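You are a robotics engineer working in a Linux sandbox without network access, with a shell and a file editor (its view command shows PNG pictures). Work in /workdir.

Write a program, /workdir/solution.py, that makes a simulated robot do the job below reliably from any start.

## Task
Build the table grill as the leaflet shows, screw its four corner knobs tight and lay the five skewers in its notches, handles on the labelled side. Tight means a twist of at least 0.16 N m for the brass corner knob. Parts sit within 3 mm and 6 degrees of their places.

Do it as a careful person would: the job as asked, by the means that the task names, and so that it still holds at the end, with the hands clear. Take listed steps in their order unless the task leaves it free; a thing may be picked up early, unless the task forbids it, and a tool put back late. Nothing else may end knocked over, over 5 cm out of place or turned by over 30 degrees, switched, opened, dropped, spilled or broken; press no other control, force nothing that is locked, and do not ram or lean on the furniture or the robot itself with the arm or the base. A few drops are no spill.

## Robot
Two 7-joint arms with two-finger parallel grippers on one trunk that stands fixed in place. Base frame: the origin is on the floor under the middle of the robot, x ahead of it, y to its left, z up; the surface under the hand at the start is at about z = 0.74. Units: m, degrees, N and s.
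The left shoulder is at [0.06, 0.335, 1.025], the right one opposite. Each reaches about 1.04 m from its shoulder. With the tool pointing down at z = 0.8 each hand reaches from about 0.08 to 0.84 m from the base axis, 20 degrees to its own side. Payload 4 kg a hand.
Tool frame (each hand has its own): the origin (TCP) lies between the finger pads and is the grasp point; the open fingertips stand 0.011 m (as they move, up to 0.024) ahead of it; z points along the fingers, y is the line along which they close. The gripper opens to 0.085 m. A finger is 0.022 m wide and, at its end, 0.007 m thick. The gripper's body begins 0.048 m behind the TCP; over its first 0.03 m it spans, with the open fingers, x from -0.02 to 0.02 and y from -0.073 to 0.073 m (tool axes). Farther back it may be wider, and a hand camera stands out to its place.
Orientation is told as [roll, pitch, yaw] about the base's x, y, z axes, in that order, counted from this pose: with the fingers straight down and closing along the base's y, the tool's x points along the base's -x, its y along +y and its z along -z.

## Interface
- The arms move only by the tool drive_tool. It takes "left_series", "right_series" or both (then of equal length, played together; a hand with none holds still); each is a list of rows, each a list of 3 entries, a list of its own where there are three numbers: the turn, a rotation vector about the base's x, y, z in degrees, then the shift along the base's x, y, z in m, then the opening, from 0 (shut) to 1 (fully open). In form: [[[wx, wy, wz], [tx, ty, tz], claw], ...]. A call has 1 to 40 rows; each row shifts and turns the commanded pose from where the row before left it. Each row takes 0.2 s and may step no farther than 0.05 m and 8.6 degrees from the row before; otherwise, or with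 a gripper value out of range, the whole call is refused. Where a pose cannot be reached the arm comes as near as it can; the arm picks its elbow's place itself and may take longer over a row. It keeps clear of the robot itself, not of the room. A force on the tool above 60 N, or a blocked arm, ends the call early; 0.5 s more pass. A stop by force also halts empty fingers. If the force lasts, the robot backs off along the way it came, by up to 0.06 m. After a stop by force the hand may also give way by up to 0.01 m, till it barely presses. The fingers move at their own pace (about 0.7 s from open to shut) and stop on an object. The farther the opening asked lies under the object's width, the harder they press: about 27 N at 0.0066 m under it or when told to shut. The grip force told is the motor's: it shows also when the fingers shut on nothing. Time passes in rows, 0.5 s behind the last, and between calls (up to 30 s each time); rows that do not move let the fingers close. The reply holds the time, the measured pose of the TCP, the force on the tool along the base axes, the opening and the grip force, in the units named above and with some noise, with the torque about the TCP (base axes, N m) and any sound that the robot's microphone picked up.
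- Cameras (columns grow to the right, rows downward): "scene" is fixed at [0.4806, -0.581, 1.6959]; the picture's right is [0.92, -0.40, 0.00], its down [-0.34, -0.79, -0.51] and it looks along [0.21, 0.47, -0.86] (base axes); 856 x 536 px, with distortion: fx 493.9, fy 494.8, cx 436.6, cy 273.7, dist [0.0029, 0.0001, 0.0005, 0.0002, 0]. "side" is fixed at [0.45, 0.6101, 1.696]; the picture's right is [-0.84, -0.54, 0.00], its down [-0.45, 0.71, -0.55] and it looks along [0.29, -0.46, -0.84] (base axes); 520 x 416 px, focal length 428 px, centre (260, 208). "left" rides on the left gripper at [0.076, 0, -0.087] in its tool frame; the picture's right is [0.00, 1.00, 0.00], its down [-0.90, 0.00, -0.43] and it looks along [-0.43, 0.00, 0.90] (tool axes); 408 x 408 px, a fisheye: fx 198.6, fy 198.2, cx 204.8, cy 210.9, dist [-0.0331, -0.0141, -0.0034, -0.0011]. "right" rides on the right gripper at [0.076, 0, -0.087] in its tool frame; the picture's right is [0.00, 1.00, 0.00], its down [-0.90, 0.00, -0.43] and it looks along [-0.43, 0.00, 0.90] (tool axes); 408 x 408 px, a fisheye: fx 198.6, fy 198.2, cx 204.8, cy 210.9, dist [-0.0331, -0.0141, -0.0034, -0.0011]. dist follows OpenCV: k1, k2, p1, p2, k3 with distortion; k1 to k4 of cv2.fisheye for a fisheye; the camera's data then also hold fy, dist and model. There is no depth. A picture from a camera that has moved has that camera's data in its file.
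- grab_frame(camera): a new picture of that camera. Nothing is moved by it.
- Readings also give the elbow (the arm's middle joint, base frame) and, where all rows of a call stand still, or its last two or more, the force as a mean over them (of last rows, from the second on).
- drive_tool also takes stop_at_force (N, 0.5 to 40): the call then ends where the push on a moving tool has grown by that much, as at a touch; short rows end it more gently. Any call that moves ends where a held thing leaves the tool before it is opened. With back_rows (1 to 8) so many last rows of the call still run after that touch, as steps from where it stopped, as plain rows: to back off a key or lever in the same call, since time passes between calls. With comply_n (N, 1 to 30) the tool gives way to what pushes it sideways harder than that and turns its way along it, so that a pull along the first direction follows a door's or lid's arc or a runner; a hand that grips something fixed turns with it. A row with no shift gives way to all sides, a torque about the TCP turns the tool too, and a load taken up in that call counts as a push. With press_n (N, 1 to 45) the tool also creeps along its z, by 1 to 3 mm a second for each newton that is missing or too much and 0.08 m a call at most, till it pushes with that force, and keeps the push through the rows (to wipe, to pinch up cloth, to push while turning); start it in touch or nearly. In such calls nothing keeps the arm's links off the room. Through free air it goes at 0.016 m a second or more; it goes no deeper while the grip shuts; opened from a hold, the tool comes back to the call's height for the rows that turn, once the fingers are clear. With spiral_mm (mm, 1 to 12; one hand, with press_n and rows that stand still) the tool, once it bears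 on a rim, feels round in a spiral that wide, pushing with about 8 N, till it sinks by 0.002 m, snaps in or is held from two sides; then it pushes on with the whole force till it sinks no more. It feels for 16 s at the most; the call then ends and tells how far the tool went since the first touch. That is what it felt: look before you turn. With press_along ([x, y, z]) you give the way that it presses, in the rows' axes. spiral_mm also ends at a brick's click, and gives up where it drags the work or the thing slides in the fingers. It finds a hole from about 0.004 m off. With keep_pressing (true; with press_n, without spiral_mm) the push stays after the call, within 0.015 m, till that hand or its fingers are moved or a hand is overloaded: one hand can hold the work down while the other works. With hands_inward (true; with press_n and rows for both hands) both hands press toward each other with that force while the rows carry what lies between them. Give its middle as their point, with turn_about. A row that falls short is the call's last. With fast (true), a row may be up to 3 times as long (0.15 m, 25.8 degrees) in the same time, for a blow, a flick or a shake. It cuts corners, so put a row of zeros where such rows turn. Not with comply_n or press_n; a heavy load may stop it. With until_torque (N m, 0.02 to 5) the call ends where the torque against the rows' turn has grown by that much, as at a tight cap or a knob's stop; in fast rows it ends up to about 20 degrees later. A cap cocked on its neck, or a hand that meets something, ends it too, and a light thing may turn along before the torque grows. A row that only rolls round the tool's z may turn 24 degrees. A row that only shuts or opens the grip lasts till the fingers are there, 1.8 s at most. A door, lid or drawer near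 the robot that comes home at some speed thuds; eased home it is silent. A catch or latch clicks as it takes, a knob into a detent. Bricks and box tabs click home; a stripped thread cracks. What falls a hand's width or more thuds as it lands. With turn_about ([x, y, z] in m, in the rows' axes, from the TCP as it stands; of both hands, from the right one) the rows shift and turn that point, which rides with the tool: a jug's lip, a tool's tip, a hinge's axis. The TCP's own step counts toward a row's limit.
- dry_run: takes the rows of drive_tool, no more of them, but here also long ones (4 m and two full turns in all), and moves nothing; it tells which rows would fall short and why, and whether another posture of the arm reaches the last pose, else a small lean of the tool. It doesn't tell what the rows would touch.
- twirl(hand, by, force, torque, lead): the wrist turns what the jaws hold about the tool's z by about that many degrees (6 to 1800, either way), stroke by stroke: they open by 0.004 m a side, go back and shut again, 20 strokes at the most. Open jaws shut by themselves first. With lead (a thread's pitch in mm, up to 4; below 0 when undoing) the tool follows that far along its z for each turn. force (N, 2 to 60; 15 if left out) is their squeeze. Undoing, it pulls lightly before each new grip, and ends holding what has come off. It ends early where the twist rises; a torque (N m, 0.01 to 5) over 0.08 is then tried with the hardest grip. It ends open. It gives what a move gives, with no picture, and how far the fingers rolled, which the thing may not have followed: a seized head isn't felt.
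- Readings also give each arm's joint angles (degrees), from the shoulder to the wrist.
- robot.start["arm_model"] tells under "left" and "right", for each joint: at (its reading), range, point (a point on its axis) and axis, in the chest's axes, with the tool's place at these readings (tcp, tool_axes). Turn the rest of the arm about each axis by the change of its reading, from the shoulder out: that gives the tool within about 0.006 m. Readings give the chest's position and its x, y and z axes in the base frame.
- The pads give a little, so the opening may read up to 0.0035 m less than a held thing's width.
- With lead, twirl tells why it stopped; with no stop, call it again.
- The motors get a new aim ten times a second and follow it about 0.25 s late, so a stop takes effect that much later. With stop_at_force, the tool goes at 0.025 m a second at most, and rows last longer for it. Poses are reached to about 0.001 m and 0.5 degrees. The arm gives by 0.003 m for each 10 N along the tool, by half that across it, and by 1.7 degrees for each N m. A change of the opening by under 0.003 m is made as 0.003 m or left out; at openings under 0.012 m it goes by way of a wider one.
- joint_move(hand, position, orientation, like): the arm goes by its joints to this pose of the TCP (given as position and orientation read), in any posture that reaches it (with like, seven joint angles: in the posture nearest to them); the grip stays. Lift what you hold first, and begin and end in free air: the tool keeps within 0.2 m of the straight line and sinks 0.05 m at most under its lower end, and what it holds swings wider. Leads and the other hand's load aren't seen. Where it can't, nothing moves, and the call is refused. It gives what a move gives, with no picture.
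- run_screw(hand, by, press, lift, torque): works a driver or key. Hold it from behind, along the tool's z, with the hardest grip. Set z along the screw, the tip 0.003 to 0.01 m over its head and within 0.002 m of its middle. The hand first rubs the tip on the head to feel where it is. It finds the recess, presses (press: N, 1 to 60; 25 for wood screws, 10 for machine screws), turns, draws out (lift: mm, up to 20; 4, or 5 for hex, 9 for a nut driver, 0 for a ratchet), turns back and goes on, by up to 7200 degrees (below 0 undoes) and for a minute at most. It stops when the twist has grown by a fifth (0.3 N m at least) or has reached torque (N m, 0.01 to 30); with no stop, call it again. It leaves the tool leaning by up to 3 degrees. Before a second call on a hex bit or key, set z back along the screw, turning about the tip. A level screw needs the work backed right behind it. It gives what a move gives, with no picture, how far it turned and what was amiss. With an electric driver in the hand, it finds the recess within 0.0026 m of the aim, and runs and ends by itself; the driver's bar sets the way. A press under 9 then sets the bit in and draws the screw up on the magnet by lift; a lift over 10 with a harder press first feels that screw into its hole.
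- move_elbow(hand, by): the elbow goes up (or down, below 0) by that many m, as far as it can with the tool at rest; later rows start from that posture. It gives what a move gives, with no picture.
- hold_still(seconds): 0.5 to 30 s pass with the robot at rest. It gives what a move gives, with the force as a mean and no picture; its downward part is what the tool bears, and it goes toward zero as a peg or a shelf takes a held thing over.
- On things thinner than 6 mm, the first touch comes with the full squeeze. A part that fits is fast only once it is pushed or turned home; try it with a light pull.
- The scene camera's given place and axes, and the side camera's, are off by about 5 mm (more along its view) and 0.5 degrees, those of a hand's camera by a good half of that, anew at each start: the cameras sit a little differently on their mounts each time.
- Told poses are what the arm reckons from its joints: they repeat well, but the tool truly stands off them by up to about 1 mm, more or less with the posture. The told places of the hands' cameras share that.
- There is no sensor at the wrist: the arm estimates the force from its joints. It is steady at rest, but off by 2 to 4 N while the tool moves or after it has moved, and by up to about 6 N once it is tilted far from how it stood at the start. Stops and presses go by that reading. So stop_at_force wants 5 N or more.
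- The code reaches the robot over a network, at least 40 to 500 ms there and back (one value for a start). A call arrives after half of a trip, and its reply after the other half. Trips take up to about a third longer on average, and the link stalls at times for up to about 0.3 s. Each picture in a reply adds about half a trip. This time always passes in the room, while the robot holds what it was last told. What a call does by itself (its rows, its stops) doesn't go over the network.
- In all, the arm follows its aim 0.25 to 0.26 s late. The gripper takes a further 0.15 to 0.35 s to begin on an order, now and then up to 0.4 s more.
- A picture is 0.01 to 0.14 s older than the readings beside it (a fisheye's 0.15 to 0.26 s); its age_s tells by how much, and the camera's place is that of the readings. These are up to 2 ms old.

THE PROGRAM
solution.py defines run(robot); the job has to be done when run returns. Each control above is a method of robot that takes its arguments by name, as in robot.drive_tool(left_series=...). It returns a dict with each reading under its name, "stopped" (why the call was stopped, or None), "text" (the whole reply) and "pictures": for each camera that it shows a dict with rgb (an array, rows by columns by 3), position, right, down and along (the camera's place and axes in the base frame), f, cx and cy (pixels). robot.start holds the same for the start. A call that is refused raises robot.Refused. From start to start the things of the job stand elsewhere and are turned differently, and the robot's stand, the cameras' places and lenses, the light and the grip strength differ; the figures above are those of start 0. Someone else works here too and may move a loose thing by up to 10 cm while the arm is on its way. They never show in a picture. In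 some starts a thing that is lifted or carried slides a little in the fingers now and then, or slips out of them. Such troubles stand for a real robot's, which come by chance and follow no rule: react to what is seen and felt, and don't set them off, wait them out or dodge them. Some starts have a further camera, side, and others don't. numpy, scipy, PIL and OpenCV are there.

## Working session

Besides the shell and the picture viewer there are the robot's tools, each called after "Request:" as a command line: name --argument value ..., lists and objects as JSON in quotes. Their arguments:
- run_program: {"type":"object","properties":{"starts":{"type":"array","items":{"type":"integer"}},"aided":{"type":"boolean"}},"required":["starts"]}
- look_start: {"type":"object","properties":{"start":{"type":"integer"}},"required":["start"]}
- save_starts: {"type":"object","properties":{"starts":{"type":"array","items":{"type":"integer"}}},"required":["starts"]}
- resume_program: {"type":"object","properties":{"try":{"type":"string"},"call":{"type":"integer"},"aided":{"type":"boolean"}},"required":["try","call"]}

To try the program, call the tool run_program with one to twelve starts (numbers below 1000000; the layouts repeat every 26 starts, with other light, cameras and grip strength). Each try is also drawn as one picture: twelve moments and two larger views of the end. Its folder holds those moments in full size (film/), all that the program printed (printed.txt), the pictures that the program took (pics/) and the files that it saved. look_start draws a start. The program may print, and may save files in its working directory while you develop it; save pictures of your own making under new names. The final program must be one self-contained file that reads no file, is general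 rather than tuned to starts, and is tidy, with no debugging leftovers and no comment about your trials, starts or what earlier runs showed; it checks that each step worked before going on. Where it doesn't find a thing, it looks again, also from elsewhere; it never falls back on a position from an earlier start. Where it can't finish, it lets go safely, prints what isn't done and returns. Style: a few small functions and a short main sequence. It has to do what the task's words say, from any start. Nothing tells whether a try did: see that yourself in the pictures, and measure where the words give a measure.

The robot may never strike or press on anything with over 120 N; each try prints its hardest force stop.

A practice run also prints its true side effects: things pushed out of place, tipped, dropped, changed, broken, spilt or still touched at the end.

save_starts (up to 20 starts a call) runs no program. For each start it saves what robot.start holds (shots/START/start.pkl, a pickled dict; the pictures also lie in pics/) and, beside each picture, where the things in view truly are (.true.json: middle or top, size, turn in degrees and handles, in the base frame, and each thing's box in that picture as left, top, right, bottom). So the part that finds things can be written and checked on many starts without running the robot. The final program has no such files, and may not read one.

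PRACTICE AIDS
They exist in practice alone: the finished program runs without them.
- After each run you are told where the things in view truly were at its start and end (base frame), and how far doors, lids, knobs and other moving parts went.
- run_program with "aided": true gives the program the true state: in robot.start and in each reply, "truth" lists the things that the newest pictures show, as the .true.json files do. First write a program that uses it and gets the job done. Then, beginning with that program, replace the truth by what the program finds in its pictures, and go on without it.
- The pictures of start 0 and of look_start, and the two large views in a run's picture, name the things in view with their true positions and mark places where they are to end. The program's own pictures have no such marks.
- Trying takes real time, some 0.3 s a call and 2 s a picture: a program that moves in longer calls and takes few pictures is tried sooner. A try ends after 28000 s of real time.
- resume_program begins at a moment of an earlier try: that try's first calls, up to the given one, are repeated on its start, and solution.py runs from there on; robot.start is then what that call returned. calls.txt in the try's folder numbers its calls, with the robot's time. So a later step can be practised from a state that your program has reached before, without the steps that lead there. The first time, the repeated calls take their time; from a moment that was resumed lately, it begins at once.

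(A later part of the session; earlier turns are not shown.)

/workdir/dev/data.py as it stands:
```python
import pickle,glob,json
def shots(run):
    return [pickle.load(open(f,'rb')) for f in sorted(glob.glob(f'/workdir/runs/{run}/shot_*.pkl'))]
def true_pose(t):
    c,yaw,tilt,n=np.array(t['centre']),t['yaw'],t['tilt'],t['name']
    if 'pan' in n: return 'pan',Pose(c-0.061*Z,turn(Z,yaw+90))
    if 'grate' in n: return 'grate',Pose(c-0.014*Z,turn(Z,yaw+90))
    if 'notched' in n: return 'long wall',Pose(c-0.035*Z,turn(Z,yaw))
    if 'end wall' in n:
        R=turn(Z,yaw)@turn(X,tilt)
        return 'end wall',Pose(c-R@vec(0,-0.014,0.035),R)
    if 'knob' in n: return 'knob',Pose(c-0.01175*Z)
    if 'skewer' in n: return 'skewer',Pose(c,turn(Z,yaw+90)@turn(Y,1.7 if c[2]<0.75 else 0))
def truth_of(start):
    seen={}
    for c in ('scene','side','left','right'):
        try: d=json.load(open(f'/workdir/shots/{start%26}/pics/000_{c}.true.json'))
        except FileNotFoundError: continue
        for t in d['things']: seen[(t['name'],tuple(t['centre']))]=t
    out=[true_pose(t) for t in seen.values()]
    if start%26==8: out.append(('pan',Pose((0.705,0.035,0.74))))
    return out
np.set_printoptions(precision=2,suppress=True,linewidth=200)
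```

```bash
cd /workdir && ls && ls src dev tmp | head -150 && wc -l src/*.py dev/fake.py
```

```text
build.sh
dev
pics
runs
shots
solution.py
src
start0
tmp
dev:
base.py
data.py
e1.py
e10.py
e11.py
e2.py
e3.py
e4.py
e5.py
e6.py
e7.py
e8.py
e9.py
fake.py
hand.py
motion.py
notes.py
offline.py
pk.py
vw.py
vw2.py
x.py
x20.py

src:
a_geometry.py
b_parts.py
c_vision.py
d_arms.py
e_shop.py
f_plan.py
g_skills.py

tmp:
a.py
a1.py
a2.py
arm.npy
c.py
cal.py
cal017.pkl
cal2.py
cal_10.pkl
cal_13.pkl
cal_16.pkl
cal_18.pkl
cal_19.pkl
cal_2.pkl
cal_22.pkl
cal_23.pkl
cal_24.pkl
cal_3.pkl
cal_6.pkl
col.py
e20.py
e21.py
e22.py
e23.py
e24.py
e25.py
e26.py
e27.py
e28.py
e29.py
ed.py
found_10.pkl
found_13.pkl
found_16.pkl
found_18.pkl
found_19.pkl
found_2.pkl
found_22.pkl
found_23.pkl
found_24.pkl
found_3.pkl
found_6.pkl
g1.py
h.py
j.py
k.txt
knobviews.pkl
l1.py
l2.py
lay.py
layouts.pkl
leaf.png
leaf.py
m.py
new.txt
o.png
o1
o2
o2.png
old
old.txt
ov0.png
ov12.png
ov18.png
ov24.png
ov6.png
p1.py
r1.py
r10.py
r2.py
r3.py
r4.py
r5.py
r6.py
r7.pkl
r7.py
r8.py
r9.py
src_bak1
src_bak2
src_bak3
t.py
t1.py
tr.py
tt.py
v.png
v1.py
v2.png
v2.py
v3.py
v4.py
v5.py
v6.py
v7.py
v8.py
wb.py
   198 src/a_geometry.py
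   408 src/b_parts.py
   367 src/c_vision.py
   206 src/d_arms.py
   240 src/e_shop.py
   125 src/f_plan.py
   406 src/g_skills.py
   132 dev/fake.py
  2082 total
```

```bash
cd /workdir && cat src/a_geometry.py src/b_parts.py
```

```text
"""Builds the table grill: grates, long walls, end walls, corner knobs, skewers.

The hand cameras find every part by fitting its model to their pictures. A planner picks the hand and the grasp,
with a regrasp on the table where one grasp won't do. Every step is checked and redone if need be.
Lengths are in metres and angles in degrees, except in the part drawings, which are in millimetres.
"""
import collections
import contextlib
import functools
import itertools

import cv2
import numpy as np
from scipy.ndimage import map_coordinates
from scipy.spatial.transform import Rotation

cv2.setNumThreads(1)
X, Y, Z = np.eye(3)
MM = 0.001
TABLE = 0.74
PLUS_MINUS = (1, -1)


class Trouble(Exception):
    """A step did not work out; the job goes on from a fresh look."""


class Stuck(Trouble):
    """An arm did not get where it was sent."""


class NoWay(Trouble):
    """An arm has no clear way to a pose."""


class Gone(Trouble):
    """A thing is not where it was last seen."""

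    def __str__(self):
        return f"the {self.args[0].kind.name} is not where it was"


class Slip(Gone):
    """A part is no longer in the hand."""

    def __str__(self):
        return f"the {self.args[0].kind.name} has slipped from the hand"


# ---------------------------------------------------------------- geometry

def vec(*values):
    return np.array(values, float)


def norm(v):
    return np.sqrt(dot(v, v))


def dot(a, b):
    return np.einsum("...i,...i", a, b)


def unit(v):
    return v / (norm(v)[..., None] + 1e-12)


def sin(degrees):
    return np.sin(np.radians(degrees))


def cos(degrees):
    return np.cos(np.radians(degrees))


def angle(a, b):
    return np.degrees(np.arctan2(norm(np.cross(a, b)), dot(a, b)))


def turn(axis, degrees=1.0):
    spin = np.asarray(axis, float) * np.radians(degrees)[..., None]
    return Rotation.from_rotvec(spin.reshape(-1, 3)).as_matrix().reshape(spin.shape + (3,))


def rotvec(R):
    return Rotation.from_matrix(R).as_rotvec(degrees=True)


def grid(*axes):
    return np.array(list(itertools.product(*axes)), float)


class Pose:
    """A rigid frame with origin p and rotation R, or an array of such frames."""

    def __init__(self, p=(0, 0, 0), R=np.eye(3)):
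        p, R = np.asarray(p, float), np.asarray(R, float)
        shape = np.broadcast_shapes(p.shape[:-1], R.shape[:-2])
        self.p, self.R = np.broadcast_to(p, shape + (3,)), np.broadcast_to(R, shape + (3, 3))
        self.x, self.y, self.z = np.moveaxis(self.R, -1, 0)

    @staticmethod
    def join(poses):
        return Pose(np.vstack([a.p.reshape(-1, 3) for a in poses]), np.vstack([a.R.reshape(-1, 3, 3) for a in poses]))

    def __len__(self):
        return len(self.p)

    def __getitem__(self, index):
        return Pose(self.p[index], self.R[index])

    def __matmul__(self, other):
        if isinstance(other, Pose):
            return Pose(self.p + (self.R @ other.p[..., None])[..., 0], self.R @ other.R)
        other = np.asarray(other)
        return other @ np.swapaxes(self.R, -1, -2) + (self.p if other.ndim == 1 else self.p[..., None, :])

    def __iter__(self):
        return (self[i] for i in range(len(self)))

    def __add__(self, shift):
        return Pose(self.p + shift, self.R)

    def inv(self):
        back = np.linalg.inv(self.R)
        return Pose(-(back @ self.p[..., None])[..., 0], back)

    def back(self, distance):
        return self + self.z * -np.asarray(distance)[..., None]

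    def nudged(self, twist):
        """Shifted and turned along its own axes by a vector of three millimetres and three degrees."""
        return self @ Pose(twist[..., :3] * MM, turn(twist[..., 3:]))

    def twist_to(self, other):
        step = self.inv() @ other
        return np.concatenate([step.p / MM, rotvec(step.R)], axis=-1)


def twists_about(frame):
    """The unit twists along a frame's axes, as twists along the axes in which the frame is given."""
    return Pose().twist_to(frame.nudged(0.01 * np.eye(6)) @ frame.inv()) * 100


def spun(axis, degrees, about=(0, 0, 0)):
    return Pose(about) @ Pose(R=turn(axis, degrees)) @ Pose(-np.asarray(about))


class Solids:
    """Boxes, given by their frames and half sizes, and rounded off by a radius; a ball is a box of no size."""

    def __init__(self, frames, half, radius=0.0):
        self.frames, self.half, self.radius = frames, half, np.broadcast_to(radius, len(half))

    @staticmethod
    def drawn(ranges):
        """From rows of x, y and z ranges in millimetres."""
        ranges = np.array(ranges, float) * MM
        return Solids(Pose(ranges.mean(2)), np.ptp(ranges, axis=2) / 2)

    @staticmethod
    def of_balls(balls):
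        return Solids(Pose(balls[:, :3]), 0 * balls[:, :3], balls[:, 3])

    @staticmethod
    def join(groups):
        return Solids(Pose.join([g.frames for g in groups]), np.vstack([g.half for g in groups]),
                      np.concatenate([g.radius for g in groups]))

    def __getitem__(self, index):
        return Solids(self.frames[index], self.half[index], self.radius[index])

    def at(self, pose):
        return Solids(pose @ self.frames, self.half, self.radius)

    def local(self, points):
        return (np.reshape(points, (1, -1, 3)) - self.frames.p[:, None]) @ self.frames.R

    def distances(self, points):
        excess = np.abs(self.local(points)) - self.half[:, None]
        return norm(np.maximum(excess, 0)) + np.minimum(excess.max(-1), 0) - self.radius[:, None]

    def gaps(self, pose, balls):
        """The gap between each box nearby and a set of balls at a pose."""
        centres = pose @ balls[:, :3]
        near = self[self.distances(centres.mean(0))[:, 0] < norm(centres - centres.mean(0)).max() + 0.08]
        return (near.distances(centres) - balls[:, 3]).min(1)

    def clearance(self, poses, balls):
        return np.array([self.gaps(pose, balls).min(initial=0.05) for pose in poses])

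    def hide(self, points, eye):
        """Which points are out of sight from the eye."""
        start = self.local(points)
        way = self.local(eye) - start + 1e-12
        reach = (self.half + 0.8 * self.radius[:, None] - 1e-5)[:, None] / np.abs(way)
        enter, leave = (-start / way - reach).max(-1), (-start / way + reach).min(-1)
        return ((leave > np.maximum(enter, 0)) & (enter < 1)).any(0)


# ---------------------------------------------------------------- the hand

MOUNT = Pose((0.0763, 0, -0.0866), np.array([[0, 1, 0], [-0.9028, 0, -0.43], [-0.43, 0, 0.9028]]).T)
OPEN = 0.085
RELEASE = 0.012
IN_PADS = vec(1, 0, 1, 0, 1, 0)     # the twists that keep a thing flat on the pads


def tip_reach(gap):
    """How far the fingertips stand ahead of the TCP at this opening."""
    return np.sqrt(0.0575 ** 2 - (gap / 2 - 0.0055) ** 2) - 0.033


@functools.lru_cache(None)
def hand_balls(gap):
    """Rows of x, y, z and radius in the tool frame that fill the fingers, the wrist and the camera."""
    g, tip = gap / 2, tip_reach(gap)
    bend = np.arctan2(tip + 0.033, g - 0.0055) - 0.992
    knee = vec(0.0306 + 0.0317 * np.cos(bend), -0.0835 + 0.0317 * np.sin(bend))
    heel, joint, root = vec(g + 0.0257, tip - 0.051), vec(g + 0.0077, tip - 0.0445), vec(0.0132, -0.0775)
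    finger = [(x, g + 0.004, tip - z, 0.004) for x in (-0.0075, 0, 0.0075) for z in (0.004, 0.010, 0.017)]
    finger += [(x, g + 0.007, tip - 0.028, 0.007) for x in (-0.005, 0.005)]
    finger += [(x, *(heel + t * (knee - heel)), 0.009) for x in (-0.006, 0.006) for t in (0, 0.33, 0.67, 1)]
    finger += [(x, *(joint + t * (root - joint)), 0.008) for x in (-0.012, 0, 0.012) for t in (0, 0.25, 0.5, 0.75)]
    finger += [(0, 0.035, -0.088, 0.018)]
    wrist = [(0, 0, -0.103, 0.038), (0, 0, -0.125, 0.04)] + [(0, 0, -z, 0.048) for z in np.arange(0.16, 0.33, 0.03)]
    camera = [(0.05, 0, -0.115, 0.016), (0.08, 0, -0.097, 0.022), (-0.045, 0, -0.11, 0.02)]
    camera += [(0.06, y, -0.16, 0.028) for y in (-0.025, 0, 0.025)]
    return np.array(finger + [(x, -y, z, r) for x, y, z, r in finger] + wrist + camera)


def finger_balls(gap):
    """The part of the hand that its own camera sees."""
    balls = hand_balls(round(gap, 3))
    return balls[(balls[:, 0] < 0.04) & (balls[:, 2] > -0.11)]


def tool_frame(p, z, y):
    return Pose(p, np.stack([np.cross(y, z), y, z], -1))


# The tool's pose on a part before and after the fingers shut; only with a firm grasp is a part put into the grill.
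Grasp = collections.namedtuple("Grasp", "pick hold width opening cost firm")


def pinches(x, depth, width, leans, cost=0.0, frame=Pose(), play=0.018, firm=True):
    """Grasps from above that close along a frame's y, with the fingertips' lower corner at a height in millimetres."""
    grasps = []
    for lean, side, flip in grid(leans, PLUS_MINUS, PLUS_MINUS)[2 * (leans[0] == 0):]:
        z = vec(side * sin(lean), 0, -cos(lean))
        tip = vec(x + 6 * z[0], 0, depth + 11 * sin(lean)) * MM
        hold = frame @ tool_frame(tip - z * tip_reach(width), z, flip * Y)
        grasps.append(Grasp(hold, hold, width, width + play, cost + (lean / 35) ** 2, firm))
    return grasps


def slanted_pinches(grasps, slants, depth=0.014):
    """The same for a plate's top edge with the fingers at a slant to the plate, which swings into line in them."""
    slanted = []
    for grasp, slant in itertools.product(grasps, slants):
        swing, room = spun(X, slant, 0.07 * Z), depth * np.tan(np.radians(slant))
        pick = swing @ grasp.hold + swing.y * -room / 2
        slanted.append(grasp._replace(pick=pick, opening=round(abs(room) + 0.016, 3), cost=grasp.cost + (slant / 50) ** 2))
    return slanted


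# ---------------------------------------------------------------- the parts

# Red minus green, green minus blue and brightness, with the table as white: the mean and the spread of each.
COLOURS = {
    "table": ((0.00, -0.01, 0.95), (0.025, 0.025, 0.17)),
    "steel": ((0.05, 0.07, 0.80), (0.025, 0.025, 0.30)),
    "iron": ((0.02, -0.01, 0.48), (0.030, 0.030, 0.17)),
    "red": ((0.58, 0.03, 0.50), (0.110, 0.045, 0.30)),
    "wood": ((0.22, 0.20, 0.80), (0.050, 0.050, 0.25)),
    "handle": ((0.18, 0.06, 0.50), (0.050, 0.040, 0.14)),
    "brass": ((0.16, 0.42, 0.90), (0.090, 0.085, 0.40)),
}
LAYER = {name: i for i, name in enumerate([*COLOURS, "brown", "not red", "dark", "along", "askew", "open"])}


def span(half, middle=0.0):
    return middle - half, middle + half


def box_patches(ranges, colour, step):
    """Rows of place, normal times area and colour layer that cover the faces of a box."""
    ranges, rows = np.array(ranges, float), []
    sizes = np.ptp(ranges, axis=1)
    ticks = [np.linspace(lo + 1, hi - 1, int(np.ceil((hi - lo) / step))) for lo, hi in ranges]
    for axis, side in itertools.product(range(3), (0, 1)):
        points = grid(*[ranges[i, side:side + 1] if i == axis else ticks[i] for i in range(3)])
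        area = sizes.prod() / sizes[axis] / len(points) * (2 * side - 1) * np.eye(3)[axis]
        rows += [(*point, *area, LAYER[colour]) for point in points]
    return rows


def turned_patches(profile, colour, frame=Pose(), count=12, weight=1.0):
    """The same for a profile of (radius, height) corners that is turned about a frame's z."""
    rows = []
    for (r0, z0), (r1, z1) in zip(profile, profile[1:]):
        rings = int(np.ceil(np.hypot(r1 - r0, z1 - z0) / 5))
        for i in range(rings):
            r, z = vec(r0, z0) + (i + 0.5) / rings * vec(r1 - r0, z1 - z0)
            area = vec(z1 - z0, 0, r0 - r1) * 2 * np.pi * r / rings / count * weight
            for R in turn(Z, (np.arange(count) + 0.4 * len(rows) / count) * 360 / count):
                rows.append((*(frame @ (R @ vec(r, 0, z))), *(frame.R @ R @ area), LAYER[colour]))
    return rows


def strokes(start, end, step):
    """Rows of place and direction times length along a line that shows in pictures."""
    start, end = vec(*start), vec(*end)
    count = int(np.ceil(norm(end - start) / step))
    return [(*(start + (i + 0.5) / count * (end - start)), *(end - start) / count) for i in range(count)]


def sharp_edges(solids, step):
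    """Points on the outer edges of touching boxes, each with the normals of its two faces."""
    rows = []
    for middle, half in zip(solids.frames.p, solids.half):
        for axis, s, t in itertools.product(np.eye(3), PLUS_MINUS, PLUS_MINUS):
            a, b = s * np.roll(axis, 1), t * np.roll(axis, 2)
            for along in np.linspace(-1, 1, int(2 * half @ axis / step) + 2)[1:-1]:
                rows.append((middle + half * (along * axis + a + b), a, b))
    points, a, b = np.moveaxis(np.array(rows), 1, 0)
    filled = sum(solids.distances(points + 1e-4 * (s * a + t * b)).min(0) < 0 for s, t in grid(PLUS_MINUS, PLUS_MINUS))
    return np.array(rows)[filled % 2 == 1]


def turned_edges(profile, frame=Pose(), count=16):
    """The same for a turned profile, taken as a body of flat facets."""
    corners, facet = np.array([(r, 0, z) for r, z in profile]) * MM, turn(Z, 180 / count)
    normals, rows = unit(np.cross(Y, np.diff(corners, axis=0))), []
    for start, end, normal in zip(corners, corners[1:], normals):
        rows += [(p, facet @ normal, normal @ facet) for p in np.linspace(start, end, int(norm(end - start) / 0.003) + 2)[1:-1]]
    rows += zip(corners[1:], normals, normals[1:])
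    rows = np.vstack([np.array(rows) @ (frame.R @ R).T for R in turn(Z, np.arange(count) * 360 / count)])
    return rows + (frame.p, 0 * X, 0 * X)


def disc(radius, heights):
    """Boxes that nearly fill a disc."""
    return [(span(radius * cos(a)), span(radius * sin(a)), heights) for a in (20, 45, 70)]


def pan_drawing():
    boxes = [(span(61.25), span(120), (19.5, 21)), (span(61.25), span(2), (19.5, 40))]
    for s in PLUS_MINUS:
        boxes += [(span(3.25, 64.5 * s), span(133), (19.5, 40)), (span(67.75), span(6.5, 126.5 * s), (19.5, 40)),
                  (span(3.5, 57.8 * s), span(120), (19.5, 33.5))]
    for sx, sy in grid(PLUS_MINUS, PLUS_MINUS):
        boxes.append((span(4.45, 65 * sx), span(4.45, 130 * sy), (0, 110.5)))
        for lip in (-3, 3):
            boxes.append((span(1.45, 65 * sx + lip), span(3.2, 122.4 * sy), (40, 110.5)))
            boxes.append((span(3.2, 57.4 * sx), span(1.45, 130 * sy + lip), (40, 110.5)))
    return boxes


class Kind:
    """What is known of one sort of part. Its origin is the middle of its underside, z is up."""
    name = ""
    boxes = ()
    edge_boxes = ()          # its finer shape
    edges = None             # what gives the precise pose, if not the edges of those boxes
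    channel = vec(1, 1, 1) / 3
    outline_only = False
    patches = ()
    marks = ()               # patches that tell the twins apart
    lines = ()
    line_width = 0.0         # what a millimetre of line is worth in square millimetres of colour
    colour = ""              # the colour to look for, and where it lies on the part
    spot = (0, 0, 0)
    spot_size = 20
    mimics = ()              # other colours that the cover may show
    cover = None             # balls that cover it in a picture
    homes = ()               # where it is kept, in the bench's frame
    loose = True
    heights = (0,)
    tilts = Pose(R=[np.eye(3)])     # how it may lean as it lies
    yaws = range(0, 360, 15)
    spread = (8, 8, 8, 8, 8, 8)
    twins = Pose(R=[np.eye(3)])     # poses that have the same outline
    near_misses = ()         # poses that share many of its edges
    same = Pose(R=[np.eye(3)])      # poses that are just as good
    grasps = ()
    seats = ()               # its places in the grill, in the pan's frame
    hover = 0.02             # how far above its place it is lined up
    rests = Pose(R=[np.eye(3)])     # how it may be put down on the table
    slide = (3, 0.5, 3, 0.5, 3, 0.5)   # how far off it may sit in the fingers, in the tool's axes
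    tolerance = (2.5, 2.5, 2.2, 3, 3, 3)   # how far off its seat it may seem, in its own axes
    watch = None             # the tool's axis along which the other hand's camera watches it being lined up
    hull = None              # balls that fill it

    def __init__(self):
        self.solids = Solids.drawn(self.boxes)
        if self.edge_boxes:
            self.edge_solids = Solids.drawn(self.edge_boxes)
            self.edges = sharp_edges(self.edge_solids, 0.004) if self.edges is None else self.edges
        self.patches, self.marks, lines = np.array(self.patches), np.array(self.marks), np.reshape(self.lines, (-1, 6))
        self.line_points, self.line_steps, self.spot = lines[:, :3] * MM, lines[:, 3:], vec(*self.spot) * MM
        areas = norm(self.patches[:, 3:6])
        self.mean_size = areas.sum() / 4 + 0.6 * self.line_width * norm(self.line_steps).sum()
        self.cover = MM * (np.c_[self.patches[:, :3], 0.7 * np.sqrt(areas) + 1] if self.cover is None else self.cover)
        self.corners = np.vstack([c + h * grid(*[PLUS_MINUS] * 3) for c, h in zip(self.solids.frames.p, self.solids.half)])
        self.spread, self.slide = vec(*self.spread), vec(*self.slide)
        if self.loose:
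            skin = MM * np.array([(*row[:3], 2) for box in self.boxes for row in box_patches(box, "red", 16)])
            self.landmarks = skin[::1 + len(skin) // 16, :3] + MM * Z
            self.hull = skin if self.hull is None else MM * self.hull
        body = hand_balls(0.02)[hand_balls(0.02)[:, 2] < -0.05]
        self.grasps = [g for g in self.grasps if self.solids.gaps(g.hold, body).min(initial=1) > 0.003]
        if self.grasps:
            self.picks, self.holds = (Pose.join([g[i] for g in self.grasps]) for i in (0, 1))
            self.firm = np.array([g.firm for g in self.grasps])

    def like(self, pose, model):
        """Of the poses that are as good as one, that which is turned most like a model."""
        poses = pose @ self.same
        return poses[norm(model.twist_to(poses)[:, 3:]).argmin()]

    def lookalikes(self, pose):
        """Other poses that may be the true one, each with how much better it has to fit to be believed."""
        return [(pose @ miss, 0.04) for miss in self.near_misses]

    def rest(self, random):
        """A pose in which it can be put down, drawn by lot, in the bench's frame and mostly near its middle."""
        place = vec(random.uniform(-0.22, 0.15), np.clip(random.normal(0, 0.22), -0.47, 0.47), 0)
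        pose = Pose(place, turn(Z, random.uniform(0, 360))) @ self.rests[random.integers(len(self.rests))]
        return pose + X * max(-0.21 - (pose @ self.corners)[:, 0].min(), 0)


class Pan(Kind):
    name = "pan"
    edge_boxes = pan_drawing()
    boxes = edge_boxes + [(span(3, 65 * s), span(3, 130 * t), (110, 122)) for s, t in grid(PLUS_MINUS, PLUS_MINUS)]
    patches = box_patches((span(68), span(133), (20, 38)), "steel", 20)
    lines = [row for x in (-67.7, -61.2, 61.2, 67.7) for row in strokes((x, -120, 40), (x, 120, 40), 20)] + [
        row for y in (-133, -120, 0, 120, 133) for row in strokes((-55, y, 40), (55, y, 40), 20)]
    line_width = 15
    colour, spot, spot_size, heights = "steel", (0, 0, 30), 110, (30,)
    mimics, cover = ("handle", "iron"), grid((-65, 65), (-130, 130), range(5, 115, 8), [8])
    yaws = range(-90, 90, 10)
    spread = (12, 12, 0, 0, 0, 5)


class Grate(Kind):
    name = "grate"
    fin = (span(19.5), span(6), (6, 28))
    boxes = [fin, (span(60), span(57.5), (0, 6))]
    edge_boxes = [fin] + [(span(4.25, 55.75 * s), span(57.5), (0, 6)) for s in PLUS_MINUS] + [
        (span(52), span(3.8, 13.42 * i), (0, 6)) for i in range(-4, 5)]
    patches = box_patches(boxes[1], "iron", 12)
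    lines = [row for y in np.arange(-57.5, 58, 11.5) for row in strokes((-50, y, 6), (50, y, 6), 20)] + [
        row for x in (-60, 60) for row in strokes((x, -57, 6), (x, 57, 6), 12)]
    line_width = 12
    colour, spot, spot_size, heights = "iron", (0, 0, 6), 90, (6, 40)
    yaws = range(0, 180, 10)
    spread = (8, 8, 5, 5, 5, 5)
    same, near_misses = spun(Z, (0, 180)), Pose([-0.0134 * Y, 0.0134 * Y, -0.008 * X, 0.008 * X])
    grasps = pinches(0, 9, 0.012, range(0, 51, 10)) + pinches(0, 9, 0.039, range(0, 41, 10), 1, spun(Z, 90))
    seats = [Pose((0, y, 0.0335)) for y in (-0.061, 0.061)]


def outline(half):
    corners = [(-half, 0, 0), (half, 0, 0), (half, 0, 70), (-half, 0, 70)]
    return [row for i in range(4) for row in strokes(corners[i - 1], corners[i], 10)]


class Wall(Kind):
    line_width = 10
    channel = vec(1, -1, 0)
    outline_only = True
    colour, spot, spot_size, heights = "red", (0, 0, 35), 40, (5, 20, 40, 75)
    twins = spun((X, X, Y, Z), (0, 180, 180, 180), (0, 0, 0.035))
    near_misses = Pose.join([spun(X, (-30, -15, 15, 30), height * Z) for height in (0, 0.07)])
    spread = (10, 10, 10, 12, 6, 6)
    tolerance = (10, 2.5, 2.2, 3, 2, 2)
    hover, watch, slide = 0.097, Y, (4, 0.3, 4, 0.3, 4, 0.3)
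    flat_pinches = [g for x, side in grid((0, -20, 20), PLUS_MINUS) for g in pinches(
        x, -1.8, 0.07, (0, 8), 2 + abs(x) / 20, spun(X, 90 * side) + 0.035 * Z, 0.01, False)]

    def rest(self, random):
        """It has to lie with its top edge over the table's edge to be taken up again, if it has no handle to lie on."""
        if self is END_WALL and random.random() < 0.7:
            return super().rest(random)
        side = random.integers(-1, 2)
        edge = vec(random.uniform(-0.15, 0.1), 0.61 * side, 0) if side else vec(-0.235, random.uniform(-0.5, 0.5), 0)
        return Pose(edge, turn(Z, 180 - 90 * side)) @ Pose((-0.048, 0, 0.001), turn(Z, -90) @ turn(X, -90))


class LongWall(Wall):
    name = "long wall"
    boxes = [(span(124.5), span(1), (0, 70))]
    edge_boxes = [(span(124.5), span(1), (0, 62))] + [(span(17.5, x), span(1), (62, 70)) for x in (-66, -22, 22, 66)] + [
        (span(16, 108.5 * s), span(1), (62, 70)) for s in PLUS_MINUS]
    marks = [(x + shift, 1.1 * s, 66, 0, s, 0, LAYER[colour]) for x, s in grid(range(-88, 89, 44), PLUS_MINUS)
             for shift, colour in ((-11, "red"), (-1, "not red"), (1, "not red"), (11, "red"))]
    patches = box_patches(boxes[0], "red", 14)
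    lines = outline(124.5)
    homes = [Pose((-0.035, y, 0.003)) for y in (0.21, 0.262)]
    tilts, yaws = spun(X, range(-90, 91, 30)), range(0, 180, 10)
    same = spun(Z, (0, 180))
    grasps = [g for x in (0, -22, 22) for g in pinches(x, 46, 0.002, range(0, 56, 11), abs(x) / 30)]
    grasps += slanted_pinches(pinches(0, 56, 0.002, range(0, 46, 15), 1), (-60, -40, -20, 20, 40, 60)) + Wall.flat_pinches
    seats = [Pose((x, 0, 0.04), turn(Z, 90)) for x in (0.065, -0.065)]


class EndWall(Wall):
    """Its handle is on the side of -y."""
    name = "end wall"
    edge_boxes = [(span(59.5), span(1), (0, 70))]
    boxes = edge_boxes + [(span(34), span(6.5, -22), span(6.5, 48)), (span(34), (-22, -1), span(2, 48))]
    patches = box_patches(boxes[0], "red", 10)
    marks = turned_patches([(6, -29), (6, 29)], "brown", Pose((0, -22, 48), turn(Y, 90)), 8)
    lines = outline(59.5)
    homes = [Pose((-0.15, y, 0.003), turn(Z, -90)) for y in (-0.08, 0.08)]
    tilts, yaws = spun(X, range(-90, 91, 22)), range(0, 180, 10)
    grasps = [g for x in (0, -18, 18) for g in pinches(x, 55, 0.002, range(0, 46, 15), abs(x) / 20)]
    grasps = slanted_pinches(grasps, (-60, -45, -30, -15, 0, 20, 40, 60)) + Wall.flat_pinches
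    seats = [Pose((0, -0.13, 0.04)), Pose((0, 0.13, 0.04), turn(Z, 180))]
    rests = spun(X, [58], -0.001 * Y) + 0.001 * Z


PITCH, THREAD = 0.001, 0.006    # how far a knob sinks in one turn, and in all
TIGHT = 0.2          # N m, with a margin over what the task asks
KNOB_PLAY = 0.044    # the opening at which the fingers swing round a knob


class Knob(Kind):
    name = "knob"
    boxes = [(span(12), span(12), (0, 23.5))]
    edge_boxes = disc(10.7, (0.2, 2.8)) + disc(6, (2.8, 8.7)) + disc(11.6, (8.7, 17.3)) + disc(8.5, (17.3, 19.8))
    head = [(12, 8.5), (12, 17.3), (9.5, 20), (6, 22.2), (0, 23.5)]
    edges = turned_edges([(3.3, 2), (3.3, 0), (11, 0), (11, 3), (6.5, 3), (6.5, 8.5)] + head, count=24)
    hull = np.array([(0, 0, 11.75, 14)])
    channel = vec(0, 1, -1)
    patches = turned_patches([(4, 0), (11, 0)] + head, "brass", count=14)
    colour, spot, spot_size, heights = "brass", (0, 0, 11.75), 16, (12, 32, 55, 85, 122)
    yaws = (0,)
    spread = (4, 4, 4, 0, 0, 0)
    same = spun(Z, range(0, 360, 20))
    grasps = pinches(0, 5, 0.024, (0, 5, 10, 16, 24, 32, 40), play=0.014)
    grasps += [g for lean in (50, 60, 75, 90, 120, 135, 150, 180)
               for g in pinches(0, 7.75, 0.024, [0], 2, spun(Y, lean, 0.01175 * Z), 0.02, False)]
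    rests = Pose.join([Pose(), Pose(), spun(Y, 90, 0.01175 * Z)])
    seats = [Pose((0.065 * sx, 0.13 * sy, 0.1165)) for sx, sy in grid(PLUS_MINUS, PLUS_MINUS)]
    hover, watch, slide, tolerance = 0.015, X, (2, 0.3, 1, 0, 0, 0), (3, 3, 3, 20, 20, 360)

    def lookalikes(self, pose):
        """It may stand, or lie on its head or its side, or lean on something."""
        return [(Pose(pose @ self.spot, turn(Z, yaw) @ turn(Y, tilt)) @ Pose(-self.spot), handicap)
                for tilt, step, handicap in ((0, 360, 0), (180, 360, 0.03), (90, 15, 0.03), (45, 45, 0.18)) for yaw in range(0, 360, step)]


class Skewer(Kind):
    """Its origin is on its axis, and x points to its tip."""
    name = "skewer"
    boxes = [((-121.5, -64), span(7.3), span(7.3)), ((-64, 121.5), span(2.5), span(2.5))]
    axis, handle = spun(Y, 90), [(0, -121.5), (4.5, -121.5), (7.3, -116), (7.3, -77), (5, -68.5)]
    edge_boxes = [((-64.5, 110), span(2.5), span(2.5)), ((-116, -72), span(4.8), span(4.8))]
    edges = np.vstack([sharp_edges(Solids.drawn(edge_boxes[:1]), 0.005), turned_edges(handle + [(4.5, -68), (4.5, -64.5), (2.5, -64.5)], axis)])
    patches = turned_patches(handle, "handle", axis, 10) + turned_patches([(4.5, -68), (4.5, -64.5)], "brass", axis, 10)
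    lines = [row for y in (-2.7, 2.7) for row in strokes((-60, y, 0), (110, y, 0), 8)]
    line_width = 3
    homes = [Pose((-0.005, -0.212 - 0.044 * i, 0.02)) for i in range(5)]
    colour, spot, spot_size, heights = "handle", (-95, 0, 0), 14, (7, 20, 50, 100)
    tilts, yaws = spun(Y, (0, 15, 30, -15)), range(0, 360, 3)
    spread = (5, 3, 3, 0, 1.5, 1.5)
    same = spun(X, (0, 180))
    grasps = [g for x in (-90, -104) for g in pinches(x, -4.5, 0.0148, range(0, 37, 12), (-90 - x) / 40, play=0.014)]
    grasps += [g for x in (-20, 15, 50) for g in pinches(x, -3, 0.005, range(0, 37, 12), 3, play=0.016)]
    seats = [Pose((-0.0207, 0.044 * i, 0.102)) for i in (2, 1, 0, -1, -2)]
    rests = spun(Y, [1.7]) + 0.0047 * Z
    watch, slide, tolerance = Y, (2, 0.3, 1, 0, 1, 0.7), (2.2, 3, 4, 360, 3, 2)


class Bench(Kind):
    """The table with the stands, the racks and the skewer board that are fixed to it."""
    name = "bench"
    wood = [(span(12, -150), span(40, 80 * s), (0, 19)) for s in PLUS_MINUS]
    wood += [(span(60, -35), span(12, y), (0, 19)) for y in (210, 262)] + [((-115, 105), (-405, -195), (0, 3))]
    wood += [(span(6, x), (-405, -195), (0, 18)) for x in (-50, 70)]
    boxes = [((-235, 465), span(610), (-50, 0))] + wood
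    patches = [row for box in wood[:5] for row in box_patches(box, "wood", 14) if row[5] > 0]
    loose, colour, spread = False, "wood", (10, 10, 0, 0, 0, 1)


class Leaflet(Kind):
    """Its y runs up its face from the middle of its lower edge."""
    name = "leaflet"
    boxes = [(span(210), (0, 320), (-300, 0))]
    patches = [(x + u, y + v, 0, 0, 0, 500, LAYER["dark"]) for x, y in ((51, 62), (153, 68), (-153, 195), (51, 210))
               for u, v in grid((-25, 0, 25), (-9, 9))]
    lines = [row for y in (0, 143) for row in strokes((-210, y, 0), (210, y, 0), 15)] + [
        row for x in (-210, -102, 0, 102, 210) for row in strokes((x, 0, 0), (x, 143, 0), 15)]
    line_width = 15
    loose, colour = False, "dark"
    mimics, cover = ("handle", "iron", "red", "brass"), grid(range(-190, 191, 20), range(40, 280, 20), [0], [16])
    upright = Pose(R=turn(Z, -90) @ turn(X, 60))
    spread = (10, 0, 8, 0, 3, 0)


PAN, GRATE, LONG_WALL, END_WALL, KNOB, SKEWER = Pan(), Grate(), LongWall(), EndWall(), Knob(), Skewer()
BENCH, LEAFLET = Bench(), Leaflet()
PARTS = (GRATE, LONG_WALL, END_WALL, KNOB, SKEWER)
```

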